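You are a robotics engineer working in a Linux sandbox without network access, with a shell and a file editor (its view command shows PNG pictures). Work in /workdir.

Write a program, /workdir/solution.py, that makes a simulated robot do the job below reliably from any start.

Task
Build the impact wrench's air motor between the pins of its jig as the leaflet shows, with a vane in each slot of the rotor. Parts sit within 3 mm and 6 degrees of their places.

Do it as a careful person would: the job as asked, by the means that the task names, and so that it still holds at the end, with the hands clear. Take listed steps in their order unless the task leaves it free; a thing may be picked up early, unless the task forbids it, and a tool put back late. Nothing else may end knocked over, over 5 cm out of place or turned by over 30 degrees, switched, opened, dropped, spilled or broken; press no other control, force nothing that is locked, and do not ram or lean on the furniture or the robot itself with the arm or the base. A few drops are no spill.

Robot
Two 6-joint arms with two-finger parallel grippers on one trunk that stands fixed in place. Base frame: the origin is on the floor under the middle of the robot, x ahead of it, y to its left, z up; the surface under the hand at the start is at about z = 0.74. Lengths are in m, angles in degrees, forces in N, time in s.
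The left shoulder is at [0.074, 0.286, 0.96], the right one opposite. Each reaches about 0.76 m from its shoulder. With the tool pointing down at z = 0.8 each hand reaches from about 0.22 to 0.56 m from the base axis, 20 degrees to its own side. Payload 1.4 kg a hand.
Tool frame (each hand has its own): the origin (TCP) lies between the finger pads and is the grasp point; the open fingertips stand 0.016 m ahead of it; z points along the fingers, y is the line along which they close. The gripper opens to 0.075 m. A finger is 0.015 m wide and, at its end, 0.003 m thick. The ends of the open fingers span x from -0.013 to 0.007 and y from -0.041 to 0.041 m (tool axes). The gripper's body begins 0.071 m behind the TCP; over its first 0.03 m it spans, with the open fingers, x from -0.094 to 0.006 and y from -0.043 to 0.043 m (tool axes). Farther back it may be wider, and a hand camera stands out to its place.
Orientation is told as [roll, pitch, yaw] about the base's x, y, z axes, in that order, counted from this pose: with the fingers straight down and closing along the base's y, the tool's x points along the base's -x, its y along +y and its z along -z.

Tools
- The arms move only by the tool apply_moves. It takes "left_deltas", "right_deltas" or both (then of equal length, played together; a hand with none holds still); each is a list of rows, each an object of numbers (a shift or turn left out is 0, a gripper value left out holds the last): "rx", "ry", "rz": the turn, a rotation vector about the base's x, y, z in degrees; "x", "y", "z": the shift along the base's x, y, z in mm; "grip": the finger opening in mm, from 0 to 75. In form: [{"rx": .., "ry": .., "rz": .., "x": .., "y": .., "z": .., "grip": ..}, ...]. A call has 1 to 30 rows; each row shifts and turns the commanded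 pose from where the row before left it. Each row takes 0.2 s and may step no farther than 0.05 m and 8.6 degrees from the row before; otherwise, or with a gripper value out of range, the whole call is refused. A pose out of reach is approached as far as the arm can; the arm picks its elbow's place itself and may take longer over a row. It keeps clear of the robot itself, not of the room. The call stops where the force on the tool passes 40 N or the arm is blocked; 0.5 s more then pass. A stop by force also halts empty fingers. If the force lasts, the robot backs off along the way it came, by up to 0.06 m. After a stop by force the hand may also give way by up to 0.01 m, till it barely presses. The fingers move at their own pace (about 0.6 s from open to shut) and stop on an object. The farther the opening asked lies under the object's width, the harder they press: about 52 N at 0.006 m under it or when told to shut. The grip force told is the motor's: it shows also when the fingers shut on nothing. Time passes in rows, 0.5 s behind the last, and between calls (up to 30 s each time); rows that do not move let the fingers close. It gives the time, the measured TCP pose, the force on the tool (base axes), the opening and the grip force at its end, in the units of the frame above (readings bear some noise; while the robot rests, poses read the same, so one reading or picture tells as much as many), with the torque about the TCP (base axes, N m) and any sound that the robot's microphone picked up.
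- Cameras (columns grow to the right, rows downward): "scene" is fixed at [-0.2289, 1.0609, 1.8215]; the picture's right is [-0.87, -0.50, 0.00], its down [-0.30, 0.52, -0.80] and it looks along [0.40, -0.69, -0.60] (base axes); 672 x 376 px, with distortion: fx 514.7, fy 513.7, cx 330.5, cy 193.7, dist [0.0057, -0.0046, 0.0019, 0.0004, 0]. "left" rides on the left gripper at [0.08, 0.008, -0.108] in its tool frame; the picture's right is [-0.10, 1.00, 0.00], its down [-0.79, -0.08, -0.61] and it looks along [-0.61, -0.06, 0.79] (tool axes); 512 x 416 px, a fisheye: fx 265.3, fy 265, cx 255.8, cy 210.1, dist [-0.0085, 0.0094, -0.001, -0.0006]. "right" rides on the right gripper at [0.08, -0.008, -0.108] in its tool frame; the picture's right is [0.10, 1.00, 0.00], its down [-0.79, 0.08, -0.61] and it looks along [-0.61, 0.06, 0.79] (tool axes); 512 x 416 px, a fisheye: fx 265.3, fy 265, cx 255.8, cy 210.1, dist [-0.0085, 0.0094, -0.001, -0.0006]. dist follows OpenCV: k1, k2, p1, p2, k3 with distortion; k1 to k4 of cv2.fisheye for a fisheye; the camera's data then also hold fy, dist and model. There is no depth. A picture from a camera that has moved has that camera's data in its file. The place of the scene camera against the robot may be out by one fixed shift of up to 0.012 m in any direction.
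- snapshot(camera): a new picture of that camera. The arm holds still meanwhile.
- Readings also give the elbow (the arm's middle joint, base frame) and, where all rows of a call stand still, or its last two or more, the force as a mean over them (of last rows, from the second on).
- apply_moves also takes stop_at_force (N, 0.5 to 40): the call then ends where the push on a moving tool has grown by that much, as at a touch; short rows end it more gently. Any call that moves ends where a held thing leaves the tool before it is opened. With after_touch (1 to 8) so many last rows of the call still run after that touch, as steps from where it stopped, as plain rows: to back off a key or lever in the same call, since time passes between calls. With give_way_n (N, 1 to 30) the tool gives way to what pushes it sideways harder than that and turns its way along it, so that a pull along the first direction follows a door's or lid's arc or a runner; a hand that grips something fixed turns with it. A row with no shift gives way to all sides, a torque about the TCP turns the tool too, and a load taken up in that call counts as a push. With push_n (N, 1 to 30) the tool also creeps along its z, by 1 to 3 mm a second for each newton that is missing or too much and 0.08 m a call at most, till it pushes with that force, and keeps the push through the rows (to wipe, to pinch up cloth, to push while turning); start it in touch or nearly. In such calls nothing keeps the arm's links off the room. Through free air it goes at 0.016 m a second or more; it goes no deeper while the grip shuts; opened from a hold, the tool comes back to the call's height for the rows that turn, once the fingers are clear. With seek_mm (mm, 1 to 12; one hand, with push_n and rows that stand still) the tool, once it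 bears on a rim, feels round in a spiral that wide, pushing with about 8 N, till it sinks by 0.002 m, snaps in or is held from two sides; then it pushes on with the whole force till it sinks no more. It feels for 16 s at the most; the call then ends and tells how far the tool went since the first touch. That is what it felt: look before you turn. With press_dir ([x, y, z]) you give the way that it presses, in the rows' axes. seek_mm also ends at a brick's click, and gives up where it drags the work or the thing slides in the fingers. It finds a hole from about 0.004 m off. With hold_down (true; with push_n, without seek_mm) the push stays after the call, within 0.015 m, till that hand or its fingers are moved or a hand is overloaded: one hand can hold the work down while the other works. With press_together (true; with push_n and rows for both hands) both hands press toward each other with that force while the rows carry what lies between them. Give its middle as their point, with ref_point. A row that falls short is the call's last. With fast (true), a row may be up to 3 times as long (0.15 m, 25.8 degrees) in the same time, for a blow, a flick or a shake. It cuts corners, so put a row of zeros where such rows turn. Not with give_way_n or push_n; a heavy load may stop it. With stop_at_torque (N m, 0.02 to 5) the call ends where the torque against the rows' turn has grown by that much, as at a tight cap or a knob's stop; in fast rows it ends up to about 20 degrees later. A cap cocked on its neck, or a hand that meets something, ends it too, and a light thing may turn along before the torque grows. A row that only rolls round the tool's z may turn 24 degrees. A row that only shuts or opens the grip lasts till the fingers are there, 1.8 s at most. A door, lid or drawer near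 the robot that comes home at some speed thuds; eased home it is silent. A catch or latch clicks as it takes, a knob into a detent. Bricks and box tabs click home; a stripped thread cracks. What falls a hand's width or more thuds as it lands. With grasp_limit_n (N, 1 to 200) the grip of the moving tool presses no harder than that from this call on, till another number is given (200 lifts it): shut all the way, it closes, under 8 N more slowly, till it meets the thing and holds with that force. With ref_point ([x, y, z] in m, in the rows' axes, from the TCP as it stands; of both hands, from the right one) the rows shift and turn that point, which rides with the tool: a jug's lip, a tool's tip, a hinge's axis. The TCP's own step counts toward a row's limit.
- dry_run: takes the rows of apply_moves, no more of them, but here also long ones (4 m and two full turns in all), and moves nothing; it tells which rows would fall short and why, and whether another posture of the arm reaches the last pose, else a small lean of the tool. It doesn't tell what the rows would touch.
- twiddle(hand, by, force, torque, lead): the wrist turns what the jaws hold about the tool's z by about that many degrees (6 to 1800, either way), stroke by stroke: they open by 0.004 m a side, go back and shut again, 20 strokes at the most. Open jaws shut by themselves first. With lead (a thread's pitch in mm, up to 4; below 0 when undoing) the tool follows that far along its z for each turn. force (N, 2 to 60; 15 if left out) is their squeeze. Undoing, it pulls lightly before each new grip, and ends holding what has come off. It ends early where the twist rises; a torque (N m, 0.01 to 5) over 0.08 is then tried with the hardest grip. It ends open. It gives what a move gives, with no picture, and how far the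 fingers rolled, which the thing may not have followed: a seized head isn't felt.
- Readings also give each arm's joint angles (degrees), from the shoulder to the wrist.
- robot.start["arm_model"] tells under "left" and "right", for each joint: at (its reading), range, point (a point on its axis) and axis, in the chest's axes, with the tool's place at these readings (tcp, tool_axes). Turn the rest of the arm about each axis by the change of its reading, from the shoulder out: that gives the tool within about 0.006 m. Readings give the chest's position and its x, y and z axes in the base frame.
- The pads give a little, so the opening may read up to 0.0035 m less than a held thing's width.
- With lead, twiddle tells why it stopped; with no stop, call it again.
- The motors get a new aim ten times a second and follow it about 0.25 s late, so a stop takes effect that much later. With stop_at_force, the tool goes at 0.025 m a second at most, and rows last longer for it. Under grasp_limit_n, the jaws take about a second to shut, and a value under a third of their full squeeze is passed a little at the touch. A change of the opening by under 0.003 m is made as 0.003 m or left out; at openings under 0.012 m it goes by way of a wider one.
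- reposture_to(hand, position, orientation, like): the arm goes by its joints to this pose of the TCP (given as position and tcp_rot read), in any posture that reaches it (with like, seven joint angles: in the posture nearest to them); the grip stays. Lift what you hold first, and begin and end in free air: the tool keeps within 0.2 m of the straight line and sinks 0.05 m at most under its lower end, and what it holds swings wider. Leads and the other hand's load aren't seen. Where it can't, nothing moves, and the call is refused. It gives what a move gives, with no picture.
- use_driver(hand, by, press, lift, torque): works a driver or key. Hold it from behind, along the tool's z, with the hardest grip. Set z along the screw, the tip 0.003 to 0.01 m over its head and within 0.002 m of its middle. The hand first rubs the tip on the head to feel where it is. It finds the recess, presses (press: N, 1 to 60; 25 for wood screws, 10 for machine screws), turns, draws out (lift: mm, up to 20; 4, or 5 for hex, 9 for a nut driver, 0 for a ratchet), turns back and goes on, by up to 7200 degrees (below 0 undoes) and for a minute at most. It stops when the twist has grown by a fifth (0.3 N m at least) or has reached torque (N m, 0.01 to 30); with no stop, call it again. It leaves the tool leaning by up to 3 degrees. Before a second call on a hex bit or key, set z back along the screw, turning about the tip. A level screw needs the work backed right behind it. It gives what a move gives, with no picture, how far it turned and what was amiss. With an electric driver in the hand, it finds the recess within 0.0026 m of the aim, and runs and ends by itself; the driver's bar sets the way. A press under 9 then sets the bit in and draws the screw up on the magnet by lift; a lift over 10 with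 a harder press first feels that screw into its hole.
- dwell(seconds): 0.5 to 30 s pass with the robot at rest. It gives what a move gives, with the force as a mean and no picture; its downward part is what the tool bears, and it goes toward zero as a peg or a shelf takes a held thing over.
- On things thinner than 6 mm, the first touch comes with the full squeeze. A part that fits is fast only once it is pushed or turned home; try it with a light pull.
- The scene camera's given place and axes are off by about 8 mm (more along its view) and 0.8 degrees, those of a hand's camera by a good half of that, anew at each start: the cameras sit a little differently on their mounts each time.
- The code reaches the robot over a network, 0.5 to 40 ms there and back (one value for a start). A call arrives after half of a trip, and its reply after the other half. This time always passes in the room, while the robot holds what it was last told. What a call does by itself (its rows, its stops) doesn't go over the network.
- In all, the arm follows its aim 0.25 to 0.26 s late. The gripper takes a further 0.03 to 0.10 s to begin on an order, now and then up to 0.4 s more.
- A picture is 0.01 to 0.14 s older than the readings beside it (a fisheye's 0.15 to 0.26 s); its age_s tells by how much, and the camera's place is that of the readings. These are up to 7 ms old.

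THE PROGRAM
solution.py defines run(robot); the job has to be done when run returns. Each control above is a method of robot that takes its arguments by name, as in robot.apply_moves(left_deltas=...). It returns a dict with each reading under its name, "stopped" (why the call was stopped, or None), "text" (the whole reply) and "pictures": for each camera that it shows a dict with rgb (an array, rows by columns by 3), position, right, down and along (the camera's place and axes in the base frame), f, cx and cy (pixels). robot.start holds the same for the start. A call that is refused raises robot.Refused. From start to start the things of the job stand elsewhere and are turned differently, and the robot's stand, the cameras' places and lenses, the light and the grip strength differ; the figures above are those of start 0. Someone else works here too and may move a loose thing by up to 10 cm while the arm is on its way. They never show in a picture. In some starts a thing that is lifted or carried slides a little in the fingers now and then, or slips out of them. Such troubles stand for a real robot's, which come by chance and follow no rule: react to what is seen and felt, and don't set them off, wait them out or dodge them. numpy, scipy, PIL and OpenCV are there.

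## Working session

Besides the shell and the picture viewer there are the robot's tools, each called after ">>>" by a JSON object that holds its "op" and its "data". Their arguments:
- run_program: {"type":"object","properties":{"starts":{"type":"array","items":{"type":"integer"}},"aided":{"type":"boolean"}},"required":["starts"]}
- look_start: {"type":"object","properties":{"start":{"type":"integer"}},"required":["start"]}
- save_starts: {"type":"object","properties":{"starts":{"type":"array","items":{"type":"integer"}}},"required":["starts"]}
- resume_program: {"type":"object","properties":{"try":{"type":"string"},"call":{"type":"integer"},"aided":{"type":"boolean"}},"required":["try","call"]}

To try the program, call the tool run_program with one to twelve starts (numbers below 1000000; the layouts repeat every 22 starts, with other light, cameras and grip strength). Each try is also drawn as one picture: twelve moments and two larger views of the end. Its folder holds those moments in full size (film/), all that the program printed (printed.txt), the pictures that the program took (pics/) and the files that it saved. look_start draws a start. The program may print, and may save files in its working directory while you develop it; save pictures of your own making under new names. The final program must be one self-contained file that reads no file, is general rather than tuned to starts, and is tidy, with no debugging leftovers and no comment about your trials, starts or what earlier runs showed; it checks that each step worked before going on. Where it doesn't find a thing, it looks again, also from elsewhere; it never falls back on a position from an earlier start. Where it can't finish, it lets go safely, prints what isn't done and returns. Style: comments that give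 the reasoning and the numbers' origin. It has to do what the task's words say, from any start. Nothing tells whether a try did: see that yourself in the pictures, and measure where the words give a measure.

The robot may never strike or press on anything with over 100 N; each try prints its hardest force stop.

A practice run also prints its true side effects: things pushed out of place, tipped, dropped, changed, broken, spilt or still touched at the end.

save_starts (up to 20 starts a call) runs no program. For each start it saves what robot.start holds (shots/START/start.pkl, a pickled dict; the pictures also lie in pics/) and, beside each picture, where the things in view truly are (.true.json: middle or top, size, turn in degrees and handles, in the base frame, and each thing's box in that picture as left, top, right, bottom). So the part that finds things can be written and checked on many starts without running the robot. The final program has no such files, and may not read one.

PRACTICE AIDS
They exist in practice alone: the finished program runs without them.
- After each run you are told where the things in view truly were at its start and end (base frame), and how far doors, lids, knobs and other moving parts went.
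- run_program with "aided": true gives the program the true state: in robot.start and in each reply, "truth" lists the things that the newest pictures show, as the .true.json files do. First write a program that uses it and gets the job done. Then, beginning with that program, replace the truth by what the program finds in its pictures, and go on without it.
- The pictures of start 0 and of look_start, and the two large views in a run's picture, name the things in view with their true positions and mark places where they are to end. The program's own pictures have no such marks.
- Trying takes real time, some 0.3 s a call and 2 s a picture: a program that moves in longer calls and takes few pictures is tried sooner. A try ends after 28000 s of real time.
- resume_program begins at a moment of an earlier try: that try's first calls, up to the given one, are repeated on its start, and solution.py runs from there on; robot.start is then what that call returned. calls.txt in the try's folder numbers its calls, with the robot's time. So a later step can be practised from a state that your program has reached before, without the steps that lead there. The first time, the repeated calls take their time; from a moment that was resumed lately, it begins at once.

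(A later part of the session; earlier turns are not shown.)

```bash
cd /workdir && cat src/50_arm* src/60_find*
```

```text
# ---------------------------------------------------------------- moving an arm
# The room's frame is the jig's: the origin lies on the table under its middle, x points away from its label.

class Trouble(Exception):
    """A step did not work out; whoever started it looks again and tries anew."""


FINGERS_DOWN = np.diag([-1.0, 1.0, -1.0])
TABLE = 740.0  # height in the base frame
OPEN = 75.0
OVER_ALL = 100.0  # loads travel this high: the pins and the rotor's shaft end 86 mm above the table


def attitude(yaw, lean):
    """The tool with its fingers closing level. They lean by `lean` from straight down toward the heading `yaw`."""
    angles = np.stack(np.broadcast_arrays(-np.asarray(lean, float), yaw), -1)
    return Rotation.from_euler("yz", angles, degrees=True).as_matrix() @ FINGERS_DOWN


class Calibration:
    """Tells where the tools truly are from where they are read, and learns that from sightings of the jig.

    Offsets of the joints and a sag under gravity explain the readings' error to about 1 mm and 0.25 degrees;
    the rest is play. They are kept in a Kalman filter, with the place of the robot's base.
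    """
    BASE = [25, 25, 4, 0.3, 0.3, 3]
    ARM = [1.5, 1.5, 1.5, 3, 2.5, 1] + [0.7] * 3 + [1, 1, 1, 0.25, 0.25, 0.25]  # offsets, sag, the hand on its flange
    PLAY = np.diag([1.3, 1.3, 1.3, 0.25, 0.25, 0.25]) ** 2

    def __init__(self):
        self.base = Pose(-EZ * TABLE)
        self.covariance = np.diag(self.BASE + 2 * self.ARM) ** 2
        self.values = np.zeros(len(self.covariance))

    def parts(self, arm, values):
        """The base's pose, the arm's offsets and sags, and the hand's pose on its flange."""
        offsets, sag, flange = np.split(values[6:].reshape(2, -1)[int(arm.side == "right")], [6, 9])
        return self.base.moved(values[:3], values[3:6]), offsets, sag, Pose(flange[:3], turn(flange[3:]))

    def error(self, arm, reading, values):
        """The error as two factors: the true pose is first @ reading @ second."""
        base, offsets, sag, flange = self.parts(arm, values)
        joints = arm.chain.inverse(reading.p, reading.R)
        tool, points, axes = arm.chain.forward(joints)
        levers = (np.cross(tool @ [-20, 0, -90] - points[1:4], -EZ) * axes[1:4]).sum(1) / [300, 300, 100]
        bent = arm.chain.forward(joints + offsets + np.r_[0, sag * levers, 0, 0])[0]
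        return base @ bent @ tool.inv(), flange

    def joints(self, arm, p, R):
        """The joints' readings for many tool poses in the room, with the sag as it is over the jig."""
        base, offsets, sag, _ = self.parts(arm, self.values)
        return arm.chain.inverse(base.inv() @ p, base.R.T @ R) - offsets - np.r_[0, sag * [1.4, 0.8, 0.4], 0, 0]

    def true(self, arm, reading, values=None):
        first, second = self.error(arm, reading, self.values if values is None else values)
        return first @ reading @ second

    def reading_for(self, arm, pose):
        reading = self.base.inv() @ pose
        for _ in range(3):
            first, second = self.error(arm, reading, self.values)
            reading = first.inv() @ pose @ second.inv()
        return reading

    def slopes(self, arm, reading):
        """How the jig would seem to move with each of the values."""
        back = self.true(arm, reading).inv()
        return np.column_stack([(self.true(arm, reading, self.values + 0.01 * step) @ back).minus(Pose()) / 0.01
                                for step in np.eye(len(self.values))])

    def learn(self, arm, reading, jig):
        slopes = self.slopes(arm, reading)
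        miss = jig.pose.minus(Pose())
        spread = slopes @ self.covariance @ slopes.T + self.PLAY + np.linalg.inv(jig.information + 1e-3 * np.eye(6))
        # A sighting far from all that was seen before tells more about the moment than about the arm.
        spread *= max(1.0, miss @ np.linalg.solve(spread, miss) / 20)
        gain = self.covariance @ slopes.T @ np.linalg.inv(spread)
        self.values = self.values - gain @ miss
        self.covariance = self.covariance - gain @ slopes @ self.covariance


class Arm:
    def __init__(self, robot, side, calibration):
        self.robot, self.side, self.calibration = robot, side, calibration
        self.outward = 1 if side == "left" else -1
        start = robot.start
        self.chain = Chain(start["arm_model"][side], Pose(1000 * np.array(start["chest position"]), np.transpose(start["chest axes"])))
        self.held, self.squeezed = None, 0.0  # the thing between the fingers, and the opening as they shut on it
        self.take_readings(start)
        self.aim = self.reading  # what the arm was last told, in the terms of its readings
        self.slack = np.zeros(6)  # how far the last picture showed the tool from where that should put it
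        self.told_mount = self.mount = self.reading.inv() @ View(start["pictures"][side]).told
        self.correction = Pose()  # from the calibration's pose of the tool to the one last seen
        self.travelled = True
        self.failed_at = []  # the tool's poses where a step went wrong; other ways are tried first from then on

    def take_readings(self, reply):
        rotation = Rotation.from_euler("xyz", reply[self.side + "_tcp_rot"], degrees=True).as_matrix() @ FINGERS_DOWN
        self.reading = Pose(1000 * np.array(reply[self.side + "_position"]), rotation)
        self.opening = 1000 * reply[self.side + "_grip_width"]
        self.force = np.array(reply[self.side + "_contact_force"])
        if reply.get("stopped"):
            self.aim = self.reading  # the robot goes on from where the tool is
        if self.held and self.opening < self.squeezed / 2:
            thing, self.held = self.held, None
            thing.lose(self.calibration.true(self, self.reading) @ thing.grip)
            raise Trouble(f"the {thing.shape.NAME} has slipped from the fingers")

    @property
    def goal(self):
        """Where the tool should be, going by what it was told."""
        return self.calibration.true(self, self.aim).moved(self.slack[:3], self.slack[3:])

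    def play(self, rows):
        for first in range(0, len(rows), 30):
            reply = self.robot.apply_moves(**{self.side + "_deltas": rows[first:first + 30]})
            self.take_readings(reply)
            if reply["stopped"]:
                raise Trouble(f"the {self.side} arm was stopped ({reply['stopped']})")

    def follow(self, aims, pace, turning=6.0):
        """Goes through these aims by rows of at most `pace` mm and `turning` degrees."""
        rows = []
        for aim in aims:
            step = aim.minus(self.aim)
            for left in range(int(max(np.linalg.norm(step[:3]) / pace, np.linalg.norm(step[3:]) / turning)) + 1, 0, -1):
                row = (aim.minus(self.aim) / left).round(1)  # the robot takes rows in tenths
                rows.append(dict(zip(("x", "y", "z", "rx", "ry", "rz"), row.tolist())))
                self.aim = self.aim.moved(row[:3], row[3:])
        self.play(rows)

    def aim_for(self, pose):
        return self.calibration.reading_for(self, pose.moved(-self.slack[:3], -self.slack[3:]))

    def move(self, *poses, pace=10.0, turning=6.0):
        """A short way through poses in the room."""
        self.follow([self.aim_for(pose) for pose in poses], pace, turning)

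    def come_down(self, pose):
        """Friction and backlash leave each joint up to 0.3 degrees behind, which swallows a small step.
        So a fine move goes by way of a pose above, from which each joint arrives from the same side each time."""
        aim = self.aim_for(pose)
        joints = self.chain.inverse(aim.p + EZ * 10, aim.R)
        swung = self.chain.forward(joints + [0.6, -0.6, -0.2, 0.7, 1.6, -1.5])[0]  # sideways these cancel at the TCP
        self.follow([swung, aim], pace=4)

    def fingers(self, opening):
        self.play([{"grip": float(np.clip(opening, 0, OPEN))}])

    def lowest(self, pose):
        """The height of the lowest point of the hand and its load."""
        points = Hand(self.opening).points
        if self.held:
            points = np.vstack([points, self.held.grip @ self.held.shape.points])
        return (pose @ points)[:, 2].min()

    def within_reach(self, aim):
        """An aim in free air, drawn toward the arm's waist as far as the joints need."""
        inward = unit((self.chain.points[0] - aim.p) * [1, 1, 0])
        shifts = np.outer(np.arange(0, 150, 3.0), inward)
        fits = self.chain.room(self.chain.inverse(aim.p + shifts, np.tile(aim.R, (len(shifts), 1, 1)))) > 0.5
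        return aim.moved(shifts[fits.argmax()])

    def travel(self, pose):
        """Up, across over everything on the table, and down to a pose."""
        start = self.goal
        self.slack, self.correction, self.travelled = np.zeros(6), Pose(), True
        high = lambda at: at.moved(EZ * max(0.0, OVER_ALL - self.lowest(at)))
        first, last = (self.within_reach(self.aim_for(high(at))) for at in (start, pose))
        ends = [self.chain.inverse(aim.p, aim.R) for aim in (first, last)]
        count = int(max(np.linalg.norm(last.p - first.p) / 28, np.abs(ends[1] - ends[0]).max() / 6)) + 1
        across = []
        for share in np.arange(count + 1) / count:
            # Turning as the joints would keeps them within their ranges.
            aim = Pose(first.p + share * (last.p - first.p), self.chain.forward(ends[0] + share * (ends[1] - ends[0]))[0].R)
            across.append(self.within_reach(self.aim_for(high(self.calibration.true(self, aim)))))
        self.follow(across + [self.aim_for(pose)], pace=30, turning=8)
        # In free air the tool trails its aim by 3 mm at most. More shows that a row fell short, and the robot went on from there.
        for most in (4, 4, 12):
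            if np.abs(self.reading.minus(self.aim) * [1, 1, 1, 2, 2, 2]).max() < most:
                return
            self.aim = self.reading
            self.move(pose)
        raise Trouble(f"the {self.side} arm doesn't get to where it is to go")

    def park(self):
        """Out of the other arm's way, beside its own shoulder."""
        pose = self.calibration.base @ Pose([260, 400 * self.outward, TABLE + 250], attitude(20 * self.outward, 0))
        if np.linalg.norm(pose.p - self.goal.p) > 60:
            self.travel(pose)

# ---------------------------------------------------------------- finding the things
# The colours' bounds (see View.colours) lie between the green table's and the things', in any light.

# Shares of a shape's edges that must be there. True fits reach 0.55 to 0.85, the best false one
# of a wide search hardly 0.4, and a fit to the place that a thing has left 0.3 at the most.
STILL_THERE, SEEN, CLEARLY = 0.35, 0.42, 0.56
WORK_AREA = (-320, -340), (460, 760)  # corner and size: all that the arms reach around the jig


def not_table(red, blue, light):
    return (red > 0.1) | (blue > 0.12) | (light < -0.7)


def wood(red, blue, light):
    return (red > 0.2) & (blue < -0.06)


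def jig_blue(red, blue, light):
    return blue - 0.5 * red > 0.15


def colour_at(view, points):
    return np.median(view.sample(view.colours, view.pixels(points)), axis=0)


def trusted(found, count):
    """A fit of fewer edges than this may be chance."""
    return found if found.count >= count else Fit(found.pose)


def find_jig(view):
    """Before the jig is known, the room's frame is the robot's."""
    spots = Plan([view], (280, -250), (440, 560), 6, [], jig_blue).spots(Jig(), range(-40, 41, 10), 3)
    return best(trusted(search(view, Jig(), [spot.moved(by=EZ * yaw) for yaw in (-7, 0, 7)], [20, 20, 12, 3, 3, 20]), 150)
                for spot in spots)


def likely_spots(views, shape, known, last):
    """Where on the table a blob has about this shape's size and is not yet accounted for. `last` is its last pose, if any."""
    if isinstance(shape, Leaflet):
        return [Pose(EX * 120)]
    if isinstance(shape, Rack):
        return Plan(views, *WORK_AREA, shape.HEIGHT, known, wood).spots(shape, range(0, 180, 6), 5)
    if isinstance(shape, Ring):
        return Plan(views, *WORK_AREA, 0.9 * shape.HEIGHT, known, not_table).spots(shape, [0], 5)
    # The rotor mirrors the table, so its blob may be faint; it is likeliest in its rack, or near where it last was.
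    hole = next(pose @ Pose(np.r_[Rack.HOLE, Rack.HEIGHT]) for other, pose in known if isinstance(other, Rack))
    spots = [spot for spot in Plan(views, *WORK_AREA, 24, known, not_table).spots(shape, [0], 14)
             if clearance(spot.p[None] + EZ * 18, known) > 4]
    return [hole] + sorted(spots, key=lambda spot: np.linalg.norm((spot.p - (last or hole).p)[:2]))[:4]


def clearance(points, known):
    return min(shape.gap(pose.inv() @ points).min() for shape, pose in known)


def find_leaflet(view, shape, spot, known):
    poses = [spot.moved(EX * x, EZ * yaw) for x in (-45, -15, 15, 45) for yaw in (-6, 0, 6)]
    found = trusted(search(view, shape, poses, [15, 0.1, 0.1, 0.1, 0.1, 4], known, keep=1), 60)
    return Fit(upright(found.pose.p * EX, found.pose.yaw), found.score, found.count)


def right_shade(view, shape, pose):
    """The two end plates are of one size, but the black one is darker than the table and the bronze one is not."""
    if not isinstance(shape, (BlackPlate, BronzePlate)):
        return True
    return (colour_at(view, pose @ arc(20, shape.HEIGHT)[:, :3])[2] < -0.12) == isinstance(shape, BlackPlate)


def find_ring(view, shape, spot, known):
    found = locate(view, shape, [spot], [15, 15, 3, 1, 1, 30], known, pixels_for(view, spot.p, 16))
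    return trusted(found, 130) if right_shade(view, shape, found.pose) else Fit(found.pose)


def find_rack(view, shape, spot, known):
    poses = [spot.moved(by=EZ * yaw) for yaw in (-5, 0, 5)]
    found = trusted(search(view, shape, poses, [15, 15, 3, 1, 1, 8], known, pixels_for(view, spot.p, 20)), 100)
    quarters = [rectangle(*sorted((10 * a, 46 * a)), *sorted((15 * b, 76 * b)), shape.HEIGHT) for a in (-1, 1) for b in (-1, 1)]
    if not all(wood(*colour_at(view, found.pose @ quarter[:, :3])) for quarter in quarters):
        return Fit(found.pose)
    # Both ends have the same outline; the vanes, redder than the wood, tell them apart.
    redness = lambda pose: sum(colour_at(view, pose @ line((x, y, 22), (x, y, 42))[:, :3])[0] for x, y, _ in shape.SLOTS)
    return Fit(max((found.pose @ upright((0, 0, 0), yaw) for yaw in (0, 180)), key=redness), found.score, found.count)


def find_standing_rotor(view, shape, spot, known):
    """In the rack's hole, or on its stub."""
    pose = upright(np.r_[spot.p[:2], max(spot.p[2], shape.STUB)])
    return trusted(locate(view, shape, [pose], [12, 12, 3, 1.5, 1.5, 30], known, pixels_for(view, spot.p, 22)), 150)


def grain(views, middle, count):
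    """The few directions, level or sloping, along which most edges near a point run in all these views."""
    steps = np.arange(-18, 19, 1.5)
    points = middle + np.stack(np.meshgrid(steps, steps, [0, 10]), -1).reshape(-1, 3)
    ways, slopes = np.meshgrid(np.arange(-88, 92, 4), np.arange(-40, 41, 5), indexing="ij")
    directions = (attitude(ways.ravel(), slopes.ravel()) @ -EX).reshape(ways.shape + (3,))
    votes = 0
    for view in views:
        change = np.column_stack([view.sample(slope, view.pixels(points)).mean(1) for slope in view.slopes])
        weight = np.minimum(np.linalg.norm(change, axis=1), 15)
        # Seen from the camera, a direction along its line of sight would fit every edge.
        seen = unit(directions - (directions @ unit(middle - view.pose.p))[..., None] * unit(middle - view.pose.p))
        votes = votes + np.log(np.exp(-0.5 * (seen @ unit(view.per_mm(points, change)).T / 0.07) ** 2) @ weight + 1)
    peaks = np.argwhere(votes == cv2.dilate(votes, np.ones((7, 7))))
    return directions[tuple(peaks[np.argsort(-votes[tuple(peaks.T)])[:count]].T)]


def find_fallen_rotor(views, shape, spot, known):
    """Lying or leaning. Its slots give its axis; it takes views from two sides to tell its ends apart."""
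    middle, spread = spot.p + EZ * shape.RADIUS, [15, 15, 5, 6, 6, 6]
    poses = [Pose(middle, turn_onto(EZ, end * axis)) @ upright(-EZ * shape.HEIGHT / 2, spin)
             for axis in grain(views, middle, 2) for end in (1, -1) for spin in (0, 15, 30, 45)]
    starts = [start for view in views for pose in poses
              for start in slide_to_edges(view, shape, pose, spread, known, pixels_for(view, middle, 24), 1)]
    fits = [fit(views, shape, start.pose, spread, known, (5, 4, 3, 2.5)) for start in ranked(starts, 24)]
    flipped = Pose(EZ * shape.HEIGHT, turn(EX * 180))

    def judged(pose):
        """The views agree to about 1 mm only, so each gets a fit of its own."""
        pose = fit(views, shape, pose, spread, known, (3, 2.5, 2)).pose
        scores = [[fit(view, part, pose, [1] * 6, known, (2, 1.2)).score for part in (shape, Only(shape, shape.ends))] for view in views]
        points = pose @ shape.points
        return Fit(pose, np.mean(scores) * (clearance(points, known) > -8 and points[:, 2].min() > -8))

    return best(judged(pose) for found in ranked(fits, 3) for pose in (found.pose, found.pose @ flipped))


FINDERS = {Leaflet: find_leaflet, BlackPlate: find_ring, BronzePlate: find_ring, Cylinder: find_ring,
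           Rack: find_rack, Rotor: find_standing_rotor}


def shows_filled(view, pose, known):
    """Whether a vane's top is in the slot along x of a rotor at this pose, or None if the slot is hidden.
    Steel and shadow have a redness of 0.25, a vane 0.5 to 0.8."""
    points = pose @ np.array([(x, y, Rotor.HEIGHT + 0.5) for x in range(9, 17) for y in (-0.8, 0, 0.8)])
    points = points[view.shows(view.pixels(points)) & ~hidden(points, view.pose.p, view.hand + known, 0.4)]
    if len(points) < 18:
        return None
    return bool(np.percentile(view.sample(view.colours, view.pixels(points))[:, 0], 65) > 0.39)
```

```bash
cd /workdir && cat src/70_bench*
```

```text
# ---------------------------------------------------------------- what the robot knows of the bench

ON_BLACK = Jig.SEAT + 12
ON_CYLINDER = ON_BLACK + Cylinder.HEIGHT


class Thing:
    """`pose` is where it was last seen, in the room. While a hand holds it, `grip` is its pose in the tool frame.
    `seat` is a part's place in the jig or a vane's in the rack; while it sits there, that is its `holder`."""

    def __init__(self, shape, seat=None, holder=None):
        self.shape, self.seat, self.holder = shape, seat, holder
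        self.pose = self.grip = self.last = None

    def lose(self, where=None):
        """Its place is no longer known; the last one tells where to look first."""
        self.last, self.pose, self.grip = where or self.pose or self.last, None, None


def play_in_grip(thing):
    """The covariance of a held thing's pose in the tool frame. The pads centre it and square it;
    it may slide along them, swing about the line between them, and a round thing may roll."""
    if isinstance(thing.shape, Vane):  # seen edge on, only its sliding lengthwise can be told
        return covariance([0.1, 0.4, 0.1, 0.5, 0.1, 0.3]) + along(3 * thing.grip.R[:, 2], np.zeros(3))
    return covariance([3, 0.4, 3, 0.5, 4, 0.5]) + along(np.zeros(3), 4 * thing.grip.R[:, 2])


class Bench:
    # Where each arm looks over the table from: the distance from its waist, the heading toward
    # the robot's middle, the height and the lean. The leaflet stays clear of the hand at that height.
    LOOKOUTS = [(320, 10, 240, 0), (440, 8, 230, 10), (450, 33, 220, 10), (370, 38, 230, 3)]
    OTHERWISE = [(0, 0), (25, 6), (15, -7)]  # each new survey looks from a little elsewhere: nearer, and aside

    def __init__(self, robot):
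        self.robot, self.calibration = robot, Calibration()
        self.arms = [Arm(robot, side, self.calibration) for side in ("left", "right")]
        self.jig, self.leaflet, self.rack = Thing(Jig()), Thing(Leaflet()), Thing(Rack())
        self.black, self.cylinder = Thing(BlackPlate(), EZ * Jig.SEAT), Thing(Cylinder(), EZ * ON_BLACK)
        self.rotor, self.bronze = Thing(Rotor(), EZ * ON_BLACK), Thing(BronzePlate(), EZ * ON_CYLINDER)
        self.vanes = [Thing(Vane(), slot, self.rack) for slot in Rack.SLOTS]  # those not yet in the rotor
        self.overview, self.table, self.surveys = [], None, 0

    @property
    def things(self):
        return [self.jig, self.leaflet, self.rack, self.bronze, self.black, self.cylinder, self.rotor] + self.vanes

    def known(self, *but):
        """The (shape, pose) of the things that stand at known places."""
        return [(thing.shape, thing.pose) for thing in self.things if thing.pose and not thing.grip and thing not in but]

    def travel(self, arm, pose):
        for other in self.arms:
            if other is not arm:
                other.park()
        arm.travel(pose)

    def picture(self, arm):
        arm.take_readings(self.robot.dwell(seconds=0.5))  # a picture is up to 0.26 s old
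        return self.robot.snapshot(camera=arm.side)["pictures"][arm.side]

    def look(self, arm, load_free=True):
        """Takes a picture. That shows where the tool truly is, if the jig is in it, and how a held thing
        sits in the hand, if that hangs free of other things' edges."""
        view = View(self.picture(arm))
        expected = self.calibration.true(arm, arm.reading)
        tool, carried = arm.correction @ expected, [(Hand(arm.opening), Pose())]
        if arm.held and load_free:
            view.place(Pose(), arm.mount, carried)
            self.measure_grip(view, arm.held, [(shape, tool.inv() @ pose) for shape, pose in self.known()])
        if arm.held:
            carried.append((arm.held.shape, arm.held.grip))
        view.place(tool, arm.mount, carried)
        self.sight_jig(view, arm, arm.reading, carried, 8 if arm.travelled else 4)
        arm.correction = view.tool @ expected.inv()
        arm.slack = view.tool.minus(self.calibration.true(arm, arm.aim))
        arm.travelled = False
        return view

    def sight_jig(self, view, arm, reading, carried, error):
        """Corrects a view's pose, which may be off by `error` mm, by the jig in it."""
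        spread = [error, error, error, error / 5, error / 5, error / 5]
        found = search(view, self.jig.shape, [Pose()], spread, self.known(self.jig), pixels_for(view, np.zeros(3), 1.5 * error))
        view.anchored = found.score > SEEN and found.count > 100
        if view.anchored:
            if arm.travelled:
                self.calibration.learn(arm, reading, found)
            view.place(found.pose.inv() @ view.tool, arm.mount, carried)

    def measure_grip(self, view, thing, others):
        spread = play_in_grip(thing)
        found = fit(view, thing.shape, thing.grip, spread, others)
        if found.score < CLEARLY and thing.shape.SYMMETRY:
            swung = [Pose(R=turn(EY * angle)) @ thing.grip for angle in range(-30, 31, 10)]
            anew = locate(view, thing.shape, swung, spread, others, 24, within=15)
            found = anew if anew.score > found.score + 0.08 and anew.count > 0.9 * found.count else found
        if found.score > SEEN:
            thing.grip = found.pose

    def see(self, view, thing, error=5.0):
        """Finds a thing anew within about `error` mm of its last place; tells whether it was there."""
        if thing is self.jig:
            return view.anchored
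        if thing.holder is self.jig:
            return self.see_seated(view, thing, 15)
        if thing.holder is self.rack:  # a vane alone is too small and too like its neighbours
            return self.see(view, self.rack, error) and self.shows_vane(view, thing) is not False
        racked = [vane for vane in self.vanes if vane.holder is thing]
        shape, pose = Rack([vane.seat for vane in racked]) if racked else thing.shape, thing.pose
        spread = [error, error, error / 2] + ([1, 1, 4] if pose.tilt < 10 else [4, 4, 6])
        found = locate(view, shape, [pose], spread, self.known(thing, *racked), pixels_for(view, pose.p, 1.5 * error), within=15)
        if found.score < STILL_THERE or found.count < 30:
            return False
        self.note(thing, found.pose)
        return True

    def note(self, thing, pose):
        thing.pose = pose
        for vane in self.vanes:
            if vane.holder is thing:
                vane.pose = pose @ Pose(vane.seat)

    def see_seated(self, view, thing, within=180):
        """Tells whether a part is at its place in the jig."""
        pose = upright(thing.seat, thing.pose.yaw if thing.pose else 0)
        found = locate(view, thing.shape, [pose], [1, 1, 0.4, 0.2, 0.2, 4], self.known(thing), pixels_for(view, pose.p, 4.5), within)
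        if found.score < SEEN or found.count < 30 or np.linalg.norm(found.pose.p - thing.seat) > 2.5:
            return False
        thing.pose, thing.holder = found.pose, self.jig
        return True

    def shows_vane(self, view, vane):
        """Whether a vane stands in its slot of the rack (a score of 0.3 or more; an empty slot has under 0.1), or None if hidden."""
        found = fit(view, vane.shape, self.rack.pose @ Pose(vane.seat), [0.7, 0.7, 0.7, 0.5, 0.5, 1], self.known(vane), (2, 1.5, 1.2))
        return bool(found.score > 0.15) if found.count > 30 else None

    def survey(self):
        """Looks over the table with both hands, and learns the arms' errors from the jig in these pictures."""
        shots, (back, aside) = [], self.OTHERWISE[self.surveys % len(self.OTHERWISE)]
        self.surveys += 1
        for arm in self.arms:
            for distance, inward, height, lean in self.LOOKOUTS:
                yaw = -(inward + aside) * arm.outward
                place = arm.chain.points[0] * [1, 1, 0] + (distance - back) * level(yaw) + EZ * (TABLE + height)
                self.travel(arm, self.calibration.base @ Pose(place, attitude(yaw, lean)))
                if arm.opening < OPEN - 2:
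                    arm.fingers(OPEN)
                shots.append((arm, self.picture(arm), arm.reading))
            if arm.mount is arm.told_mount:
                found = best(measure_mount(picture, arm.told_mount) for _, picture, _ in shots[-2:])
                if found.score < CLEARLY:
                    raise Trouble(f"the {arm.side} camera doesn't show its fingers")
                arm.mount = found.pose
        carried = [(Hand(OPEN), Pose())]
        views = [(View(picture), arm, reading) for arm, picture, reading in shots]
        place = lambda view, arm, reading: view.place(self.calibration.true(arm, reading), arm.mount, carried)
        if not self.jig.pose:
            for shot in views:
                place(*shot)
            found = best(find_jig(view) for view, _, _ in views[1:3] + views[5:7])
            if found.score < SEEN:
                raise Trouble("the jig is not to be found")
            self.calibration.base = upright(found.pose.p * [1, 1, 0], found.pose.yaw).inv() @ self.calibration.base
            self.jig.pose = Pose()
        for shot in sorted(views, key=lambda shot: np.linalg.norm(self.calibration.true(*shot[1:]).p)):
            place(*shot)
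            self.sight_jig(*shot, carried, 25)
        for shot in views:
            place(*shot)
        self.overview = [view for view, _, _ in views]
        self.table = Plan(self.overview, *WORK_AREA, 10, [], not_table)
        loose = [thing for thing in self.things[2:] if thing.holder is not self.jig]
        for thing in loose:
            thing.lose()
        for thing in [self.leaflet] * (not self.leaflet.pose) + loose:
            if thing not in self.vanes and not self.find(thing):
                raise Trouble(f"the {thing.shape.NAME} is not to be found")

    def find(self, thing):
        """Looks for a thing in the overview and, where that leaves a doubt, from close up."""
        finder, known, last = FINDERS[type(thing.shape)], self.known(thing), thing.last
        spots, found = likely_spots(self.overview, thing.shape, known, last), Fit(Pose())
        for spot in spots:
            middle = spot.p + EZ * 15
            clear = [view for view in self.overview
                     if view.shows(view.pixels(middle), 20) and not hidden(middle[None], view.pose.p, view.hand, 5)[0]]
            clear.sort(key=lambda view: np.linalg.norm(view.pose.p - middle))
            found = best([found] + [finder(view, thing.shape, spot, known) for view in clear[:3]])
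            if found.score > CLEARLY:
                break
        if found.score < CLEARLY and thing is not self.leaflet:
            for spot in spots[thing is self.rotor:]:
                views = [self.inspect(spot.p)]
                found = best([found, finder(views[0], thing.shape, spot, known)])
                if found.score < CLEARLY and thing is self.rotor:
                    for _ in range(2):
                        views.append(self.inspect(spot.p, views))
                    found = best([found, find_fallen_rotor(views, thing.shape, spot, known)])
                if found.score > CLEARLY or found.score > SEEN and len(views) > 1:
                    break
        if found.score < SEEN:
            return False
        # With few vanes left the rack's ends look alike, but nobody turns it round.
        reversed_ = thing is self.rack and last and abs(wrap(found.pose.yaw - last.yaw)) > 90
        self.note(thing, found.pose @ upright((0, 0, 0), 180) if reversed_ else found.pose)
        return True

    def free_spots(self, radius, near, count):
        """Places on the table with nothing within `radius`, well apart, the nearest to a point first."""
        steps = np.arange(-radius, radius + 1, Plan.CELL)
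        points = self.table.points * [1, 1, 0]
        taken = ~self.table.seen | (self.table.marked > 0.5)
        free = cv2.filter2D(taken.astype(np.float32), -1, (np.hypot(*np.meshgrid(steps, steps)) <= radius).astype(np.float32)) < 8
        for shape, pose in self.known():
            free &= shape.gap(pose.inv() @ (points + EZ * 3)) > radius
        points, spots = points[free], []
        while len(points) and len(spots) < count:
            spots.append(points[np.linalg.norm(points - near, axis=1).argmin()])
            points = points[np.linalg.norm(points - spots[-1], axis=1) > 45]
        return spots

    def inspect(self, point, before=()):
        """A view of a place on the table from as near as is safe, and from another side than those before."""
        yaws, leans = (grid.ravel() for grid in np.meshgrid(np.arange(-100, 101, 10), np.arange(0, 51, 10)))
        R = attitude(yaws, leans)
        p = np.tile(point * [1, 1, 0] + EZ * (OVER_ALL + 18), (len(R), 1))
        apart = np.min([np.abs(wrap(yaws - heading(point - view.pose.p))) for view in before] + [60 + 0 * yaws], axis=0)
        merits = np.array([self.ease(arm, p, R, [OPEN], [0], self.known()) for arm in self.arms])
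        merits += 0.7 * apart - 0.2 * leans - 0.1 * np.abs(yaws)
        if merits.max() == -np.inf:
            raise Trouble("a place on the table is out of reach")
        side, choice = np.unravel_index(merits.argmax(), merits.shape)
        self.travel(self.arms[side], Pose(p[choice], R[choice]))
        return self.look(self.arms[side])

    def ease(self, arm, p, R, openings, lifts, obstacles):
        """How well each of many tool poses suits: -inf if a joint or something around forbids it.
        The joints must also allow the poses that lie higher by `lifts`."""
        room = np.min([arm.chain.room(self.calibration.joints(arm, p + EZ * lift, R)) for lift in lifts], axis=0)
        ease = np.full(len(p), -np.inf)
        usable = np.flatnonzero(room > 3)
        if not len(usable):
            return ease
        p, R, gap = p[usable], R[usable], np.inf
        near = lambda points: points[np.linalg.norm(points[:, None] - p[None, ::7], axis=2).min(1) < 200]
        around = near(np.vstack([pose @ shape.points for shape, pose in obstacles]))
        for opening in openings:
            hand = Hand(opening, whole=True)
            points = hand.points @ R.transpose(0, 2, 1) + p[:, None]
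            gap = np.minimum(gap, (points[..., 2] * np.where(hand.points[:, 2] > 0, 3, 1)).min(1))  # the tips may come close to the table
            gap = np.minimum(gap, hand.gap((around - p[:, None]) @ R).min(1, initial=np.inf))
            for shape, pose in obstacles:
                gap = np.minimum(gap, shape.gap(pose.inv() @ points).min(1) - (3 if isinstance(shape, Leaflet) else 0))
        # Other things on the bench are not modelled: the hand's bulk should keep above them.
        bulk = points[:, hand.points[:, 2] < -30]
        risk = (self.table.at(self.table.marked, bulk) * np.clip(55 - bulk[..., 2], 0, 20)).max(1)
        merit = np.minimum(room[usable], 15) + 3 * np.minimum(gap, 5) - 0.5 * risk
        for pose in arm.failed_at:
            merit -= 25 * (np.linalg.norm(p - pose.p, axis=1) < 50) * (np.linalg.norm(turn_of(R @ pose.R.T), axis=1) < 8)
        ease[usable] = np.where(gap > 1, merit, -np.inf)
        return ease
```

```bash
cd /workdir && cat src/80_moves*
```

```text
# ---------------------------------------------------------------- taking things up and setting them down

PAD = 11.0  # the middle of the pads' ends lies this far ahead of the TCP


class Grasps:
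    """Ways to hold a thing: tool poses (p, R) in its frame, and what each is worth beforehand.

    `place` gives the middle of the pads' ends for each lean, as (back from the axis, height).
    `width` is what the fingers meet, `opening` how wide they come, `lift` how far up they are clear of it.
    """

    def __init__(self, shape, yaws, leans, places, width, opening, lift):
        rows = [(yaw, lean, *place) for yaw in yaws for lean in leans for place in places(lean)]
        self.yaw, self.lean, back, height = np.array(rows, float).T
        self.R = attitude(self.yaw, self.lean)
        self.p = np.outer(height, EZ) - back[:, None] * (attitude(self.yaw, 0) @ -EX) - PAD * self.R[..., 2]
        clear = Hand(opening, whole=True).gap((shape.points - self.p[:, None]) @ self.R).min(1) > 1
        self.worth = np.where(clear, -0.15 * np.abs(self.lean - 15) - 0.5 * np.abs(back), -np.inf)
        self.width, self.opening, self.lift = width, opening, lift
        self.release = min(OPEN, max(width + 9, 13))  # under 12 mm the fingers go by way of a wider opening

    def tools(self, pose, which):
        return pose @ self.p[which], pose.R @ self.R[which]

    def holds(self, arm):
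        """The pads give a little, so the opening reads less than the width."""
        return max(self.width - 3.5, 0.8) < arm.opening < self.width + 2


def tip_drop(lean):
    """How far the fingers' lowest corner lies below the middle of the pads' ends."""
    return 5 * np.cos(np.radians(lean)) + 6.5 * np.abs(np.sin(np.radians(lean)))


def ring_grasps(shape):
    """Across the outside, away from the notches; an end plate with the fingertips 2 mm above its underside."""
    yaws = [yaw for yaw in range(0, 360, 6) if abs(wrap(yaw - 90, 180)) > 27]
    places = lambda lean: [(0, max(2 + tip_drop(lean), shape.HEIGHT - 13))]
    grasps = Grasps(shape, yaws, range(0, 51, 5), places, 2 * shape.RADIUS, OPEN, 35)
    grasps.worth -= 0.2 * np.maximum(np.abs(wrap(grasps.yaw, 180)) - 40, 0)  # a notch shows best when it faces the camera
    return grasps


def shaft_grasps(pose):
    """Of a rotor that stands, all round; of one that lies, with the fingers closing level."""
    yaws, leans = range(0, 360, 10), range(0, 51, 5)
    if pose.tilt > 20:
        yaws, leans = [heading(-pose.R[2])], range(40, 66, 5)
    grasps = Grasps(Rotor(), yaws, leans, lambda lean: [(0, 52)], 2 * Rotor.SHAFT_R, 34, 30)
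    grasps.worth -= np.maximum(grasps.lean - 45, 0)  # leaning farther, the camera gets too low to see into the cylinder
    return grasps


def body_grasps(pose):
    """Of a rotor that lies: from above, either way round, with the pads' ends a little past its axis."""
    leans = [side * lean for side in (1, -1) for lean in range(40, 141, 5)]
    places = lambda lean: [(-2 * np.sign(lean), height) for height in (14, 20)]
    grasps = Grasps(Rotor(), heading(pose.R[2]) + np.array([0, 180]), leans, places, 2 * Rotor.RADIUS, 60, 45)
    grasps.worth += 0.15 * (np.abs(grasps.lean - 15) - np.abs(np.abs(grasps.lean) - 90))
    return grasps


def vane_grasps():
    """By the faces, at the top, so that most of it can go into its slot."""
    places = lambda lean: [(back, Vane.HEIGHT - 5) for back in (-4.5, -3, -1.5, 0, 1.5, 3)]
    return Grasps(Vane(), [0, 180], range(5, 51, 5), places, 2 * Vane.HALF_Y, 24, 28)


class Move:
    """A plan: this arm takes the thing with the tool at `grasp` in the thing's frame, and brings it to `goal`."""

    def __init__(self, arm, thing, grasps, which, goal, merit):
        self.arm, self.thing, self.grasps, self.goal, self.merit = arm, thing, grasps, goal, merit
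        self.grasp = Pose(grasps.p[which], grasps.R[which])


def on_table(shape, pose):
    """The pose raised or lowered till the shape rests on the table."""
    return pose.moved(-EZ * (pose @ shape.points)[:, 2].min())


class Handling(Bench):
    def rate(self, arm, thing, grasps, poses, which, openings, lift):
        """How well the grasps `which` (columns) suit a thing at each of some poses (rows)."""
        merits = np.full((len(poses), len(which)), -np.inf)
        if which.any():
            p, R = (np.concatenate(parts) for parts in zip(*(grasps.tools(pose, which) for pose in poses)))
            merits[:, which] = self.ease(arm, p, R, openings, [0, lift], self.known(thing)).reshape(len(poses), -1)
        return merits

    def taking(self, arm, thing, grasps, starts, which):
        return grasps.worth + self.rate(arm, thing, grasps, starts, which & (grasps.worth > -np.inf), [grasps.opening], grasps.lift + 10)

    def setting(self, arm, thing, grasps, goals, which):
        lift = max(grasps.lift, OVER_ALL - (goals[0] @ thing.shape.points)[:, 2].min())
        return self.rate(arm, thing, grasps, goals, which, [grasps.width, grasps.release], 40 if thing.holder is self.jig else lift)

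    def plan(self, thing, grasps, goals, worths=0.0):
        """The best move of a thing to one of these goals, or None."""
        # Away from the jig, heights are seen to some mm only.
        start, moves = max(thing.pose, on_table(thing.shape, thing.pose), key=lambda pose: pose.p[2]), []
        for arm in self.arms:
            taking = self.taking(arm, thing, grasps, [start], True)[0]
            merits = self.setting(arm, thing, grasps, goals, taking > -np.inf) + taking + np.reshape(worths, (-1, 1))
            goal, grasp = np.unravel_index(merits.argmax(), merits.shape)
            moves.append(Move(arm, thing, grasps, grasp, goals[goal], merits.max()))
        return max((move for move in moves if move.merit > -np.inf), key=lambda move: move.merit, default=None)

    def plan_stopover(self, thing, grasps, stops, later_grasps, goals):
        """A move to one of these poses on the table; best to one from which a single move leads to a goal."""
        onward = np.full(len(stops), -100.0)
        for arm in self.arms:
            setting = self.setting(arm, thing, later_grasps, goals, later_grasps.worth > -np.inf).max(0)
            onward = np.maximum(onward, (self.taking(arm, thing, later_grasps, stops, setting > -np.inf) + setting).max(1))
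        return self.plan(thing, grasps, stops, onward)

    def close_on(self, move):
        """Brings the fingers around a thing, looking at it on the way, and shuts them."""
        arm, thing, grasps = move.arm, move.thing, move.grasps
        planned, name = thing.pose, thing.shape.NAME
        self.travel(arm, (thing.pose @ move.grasp).moved(EZ * grasps.lift))
        arm.fingers(grasps.opening)
        for lift in (10, 0, 0, 0, None):
            view = self.look(arm)
            if not self.see(view, thing, 8 if lift else 4) or np.abs(thing.pose.minus(planned)).max() > 15:
                raise Trouble(f"the {name} is not where it was")
            miss = np.abs((thing.pose @ move.grasp).minus(view.tool))
            if miss[:3].max() < 1.3 and miss[3:].max() < 3:
                break
            if lift is None and miss.max() > 4 or arm.reading.p[2] > arm.aim.p[2] + 9:
                raise Trouble(f"the hand doesn't get to the {name}")
            if lift:
                arm.move((thing.pose @ move.grasp).moved(EZ * lift))
            elif lift is not None:
                arm.come_down(thing.pose @ move.grasp)
        arm.fingers(0)
        if not grasps.holds(arm):
            arm.fingers(grasps.opening)
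            raise Trouble(f"the fingers missed the {name}")
        # The pads have centred it between them.
        grip = view.tool.inv() @ thing.pose
        arm.held, arm.squeezed = thing, arm.opening
        thing.grip = grip.moved(-EY * (grip @ (EZ * (move.grasp @ (EZ * PAD))[2]))[1])

    def pick(self, move):
        self.close_on(move)
        move.thing.holder = None
        move.arm.move(move.arm.goal.moved(EZ * (move.grasps.lift + 10)), pace=6)

    def let_go(self, move):
        arm, thing = move.arm, move.thing
        thing.pose, thing.grip, arm.held = arm.goal @ thing.grip, None, None
        arm.fingers(move.grasps.release)
        arm.move(arm.goal.moved(EZ * move.grasps.lift), pace=6)

    def set_down(self, move, pose):
        """On the table. The aim lies 3 mm too low, so that the thing surely bears on it."""
        arm, thing = move.arm, move.thing
        self.travel(arm, pose.moved(EZ * 15) @ thing.grip.inv())
        self.look(arm)
        arm.move(pose.moved(-EZ * 3) @ thing.grip.inv(), pace=3)
        self.let_go(move)
        thing.pose = pose

    def miss(self, arm, base, target, load_free=True):
        """How far the held thing is from a pose in the frame of the thing `base`, along that pose's axes."""
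        view = self.look(arm, load_free)
        if not self.see(view, base):
            raise Trouble(f"the {base.shape.NAME} is not to be seen")
        return ((base.pose @ target).inv() @ view.tool @ arm.held.grip).minus(Pose())

    def align(self, arm, base, target, within):
        """Brings the held thing to a pose in free air; `within` is what will do along its x and y."""
        slacks = []
        for attempt in range(6):
            arm.come_down(base.pose @ target @ arm.held.grip.inv())
            miss = self.miss(arm, base, target)
            if (np.abs(miss) < np.r_[within, 1.5, 1, 1, 1.5] * (1 + 0.2 * attempt)).all():
                return
            slacks.append(arm.slack)
            arm.slack = np.mean(slacks, axis=0)  # part of each miss is chance, which the next one won't repeat
        if np.abs(miss).max() > 2.5:
            raise Trouble(f"the hand doesn't bring the {arm.held.shape.NAME} to its place")

    def lower(self, arm, base, target, wiggle=()):
        """Lowers the held thing to a pose; tells how far it stays above that.

        The arm gives by about 1 mm per newton up and down, so a thing that stands on a rim bears on it lightly,
        and a wiggle (shifts along the thing's x and y, and turns about its z) lets it find the opening.
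        """
        steps = [(0, 0, 0), *wiggle, (0, 0, 0)]
        arm.move(*(base.pose @ target @ upright((x, y, 0), yaw) @ arm.held.grip.inv() for x, y, yaw in steps), pace=4, turning=2)
        slack = arm.slack
        miss = self.miss(arm, base, target, load_free=False)
        arm.slack = slack  # what holds the thing back is no error of the arm's
        if np.hypot(*miss[:2]) > 4.5:
            raise Trouble(f"the {arm.held.shape.NAME} has gone down beside its place")
        return miss[2]

    def enter(self, arm, base, rim, within, *patterns):
        """Starts the held thing into an opening; `rim` is its pose where it meets that."""
        for size in (4, 5, 6):
            self.align(arm, base, rim.moved(EZ * 3), within)
            for wiggle in [()] + [pattern(size) for pattern in patterns]:
                if self.lower(arm, base, rim.moved(-EZ * 7), wiggle) < 3.5:
                    return
        raise Trouble(f"the {arm.held.shape.NAME} doesn't go in")

    def seat(self, arm, base, goal):
        """Lowers the held thing till it is at its goal; each further try aims lower, and so presses harder."""
        for beyond, wiggle in ((0, ()), (3, ()), (3, spiral(2.5)), (6, spiral(4))):
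            if self.lower(arm, base, goal.moved(-EZ * beyond), wiggle) < 2.5 + beyond:
                return
        raise Trouble(f"the {arm.held.shape.NAME} doesn't go down to its seat")


def spiral(size):
    """Friction and backlash swallow the first 2 mm of a wiggle."""
    return [(*(radius * level(36 * step)[:2]), 0.6 * radius * np.sin(0.4 * step))
            for step, radius in enumerate(np.linspace(1.5, size, int(10 * size)))]


def zigzag(size):
    return [(0, y, 0) for x, y, yaw in spiral(size)]


def twist(size):
    return [(0, 0, share * size) for share in (0.5, -0.5, 1, -1)]
```

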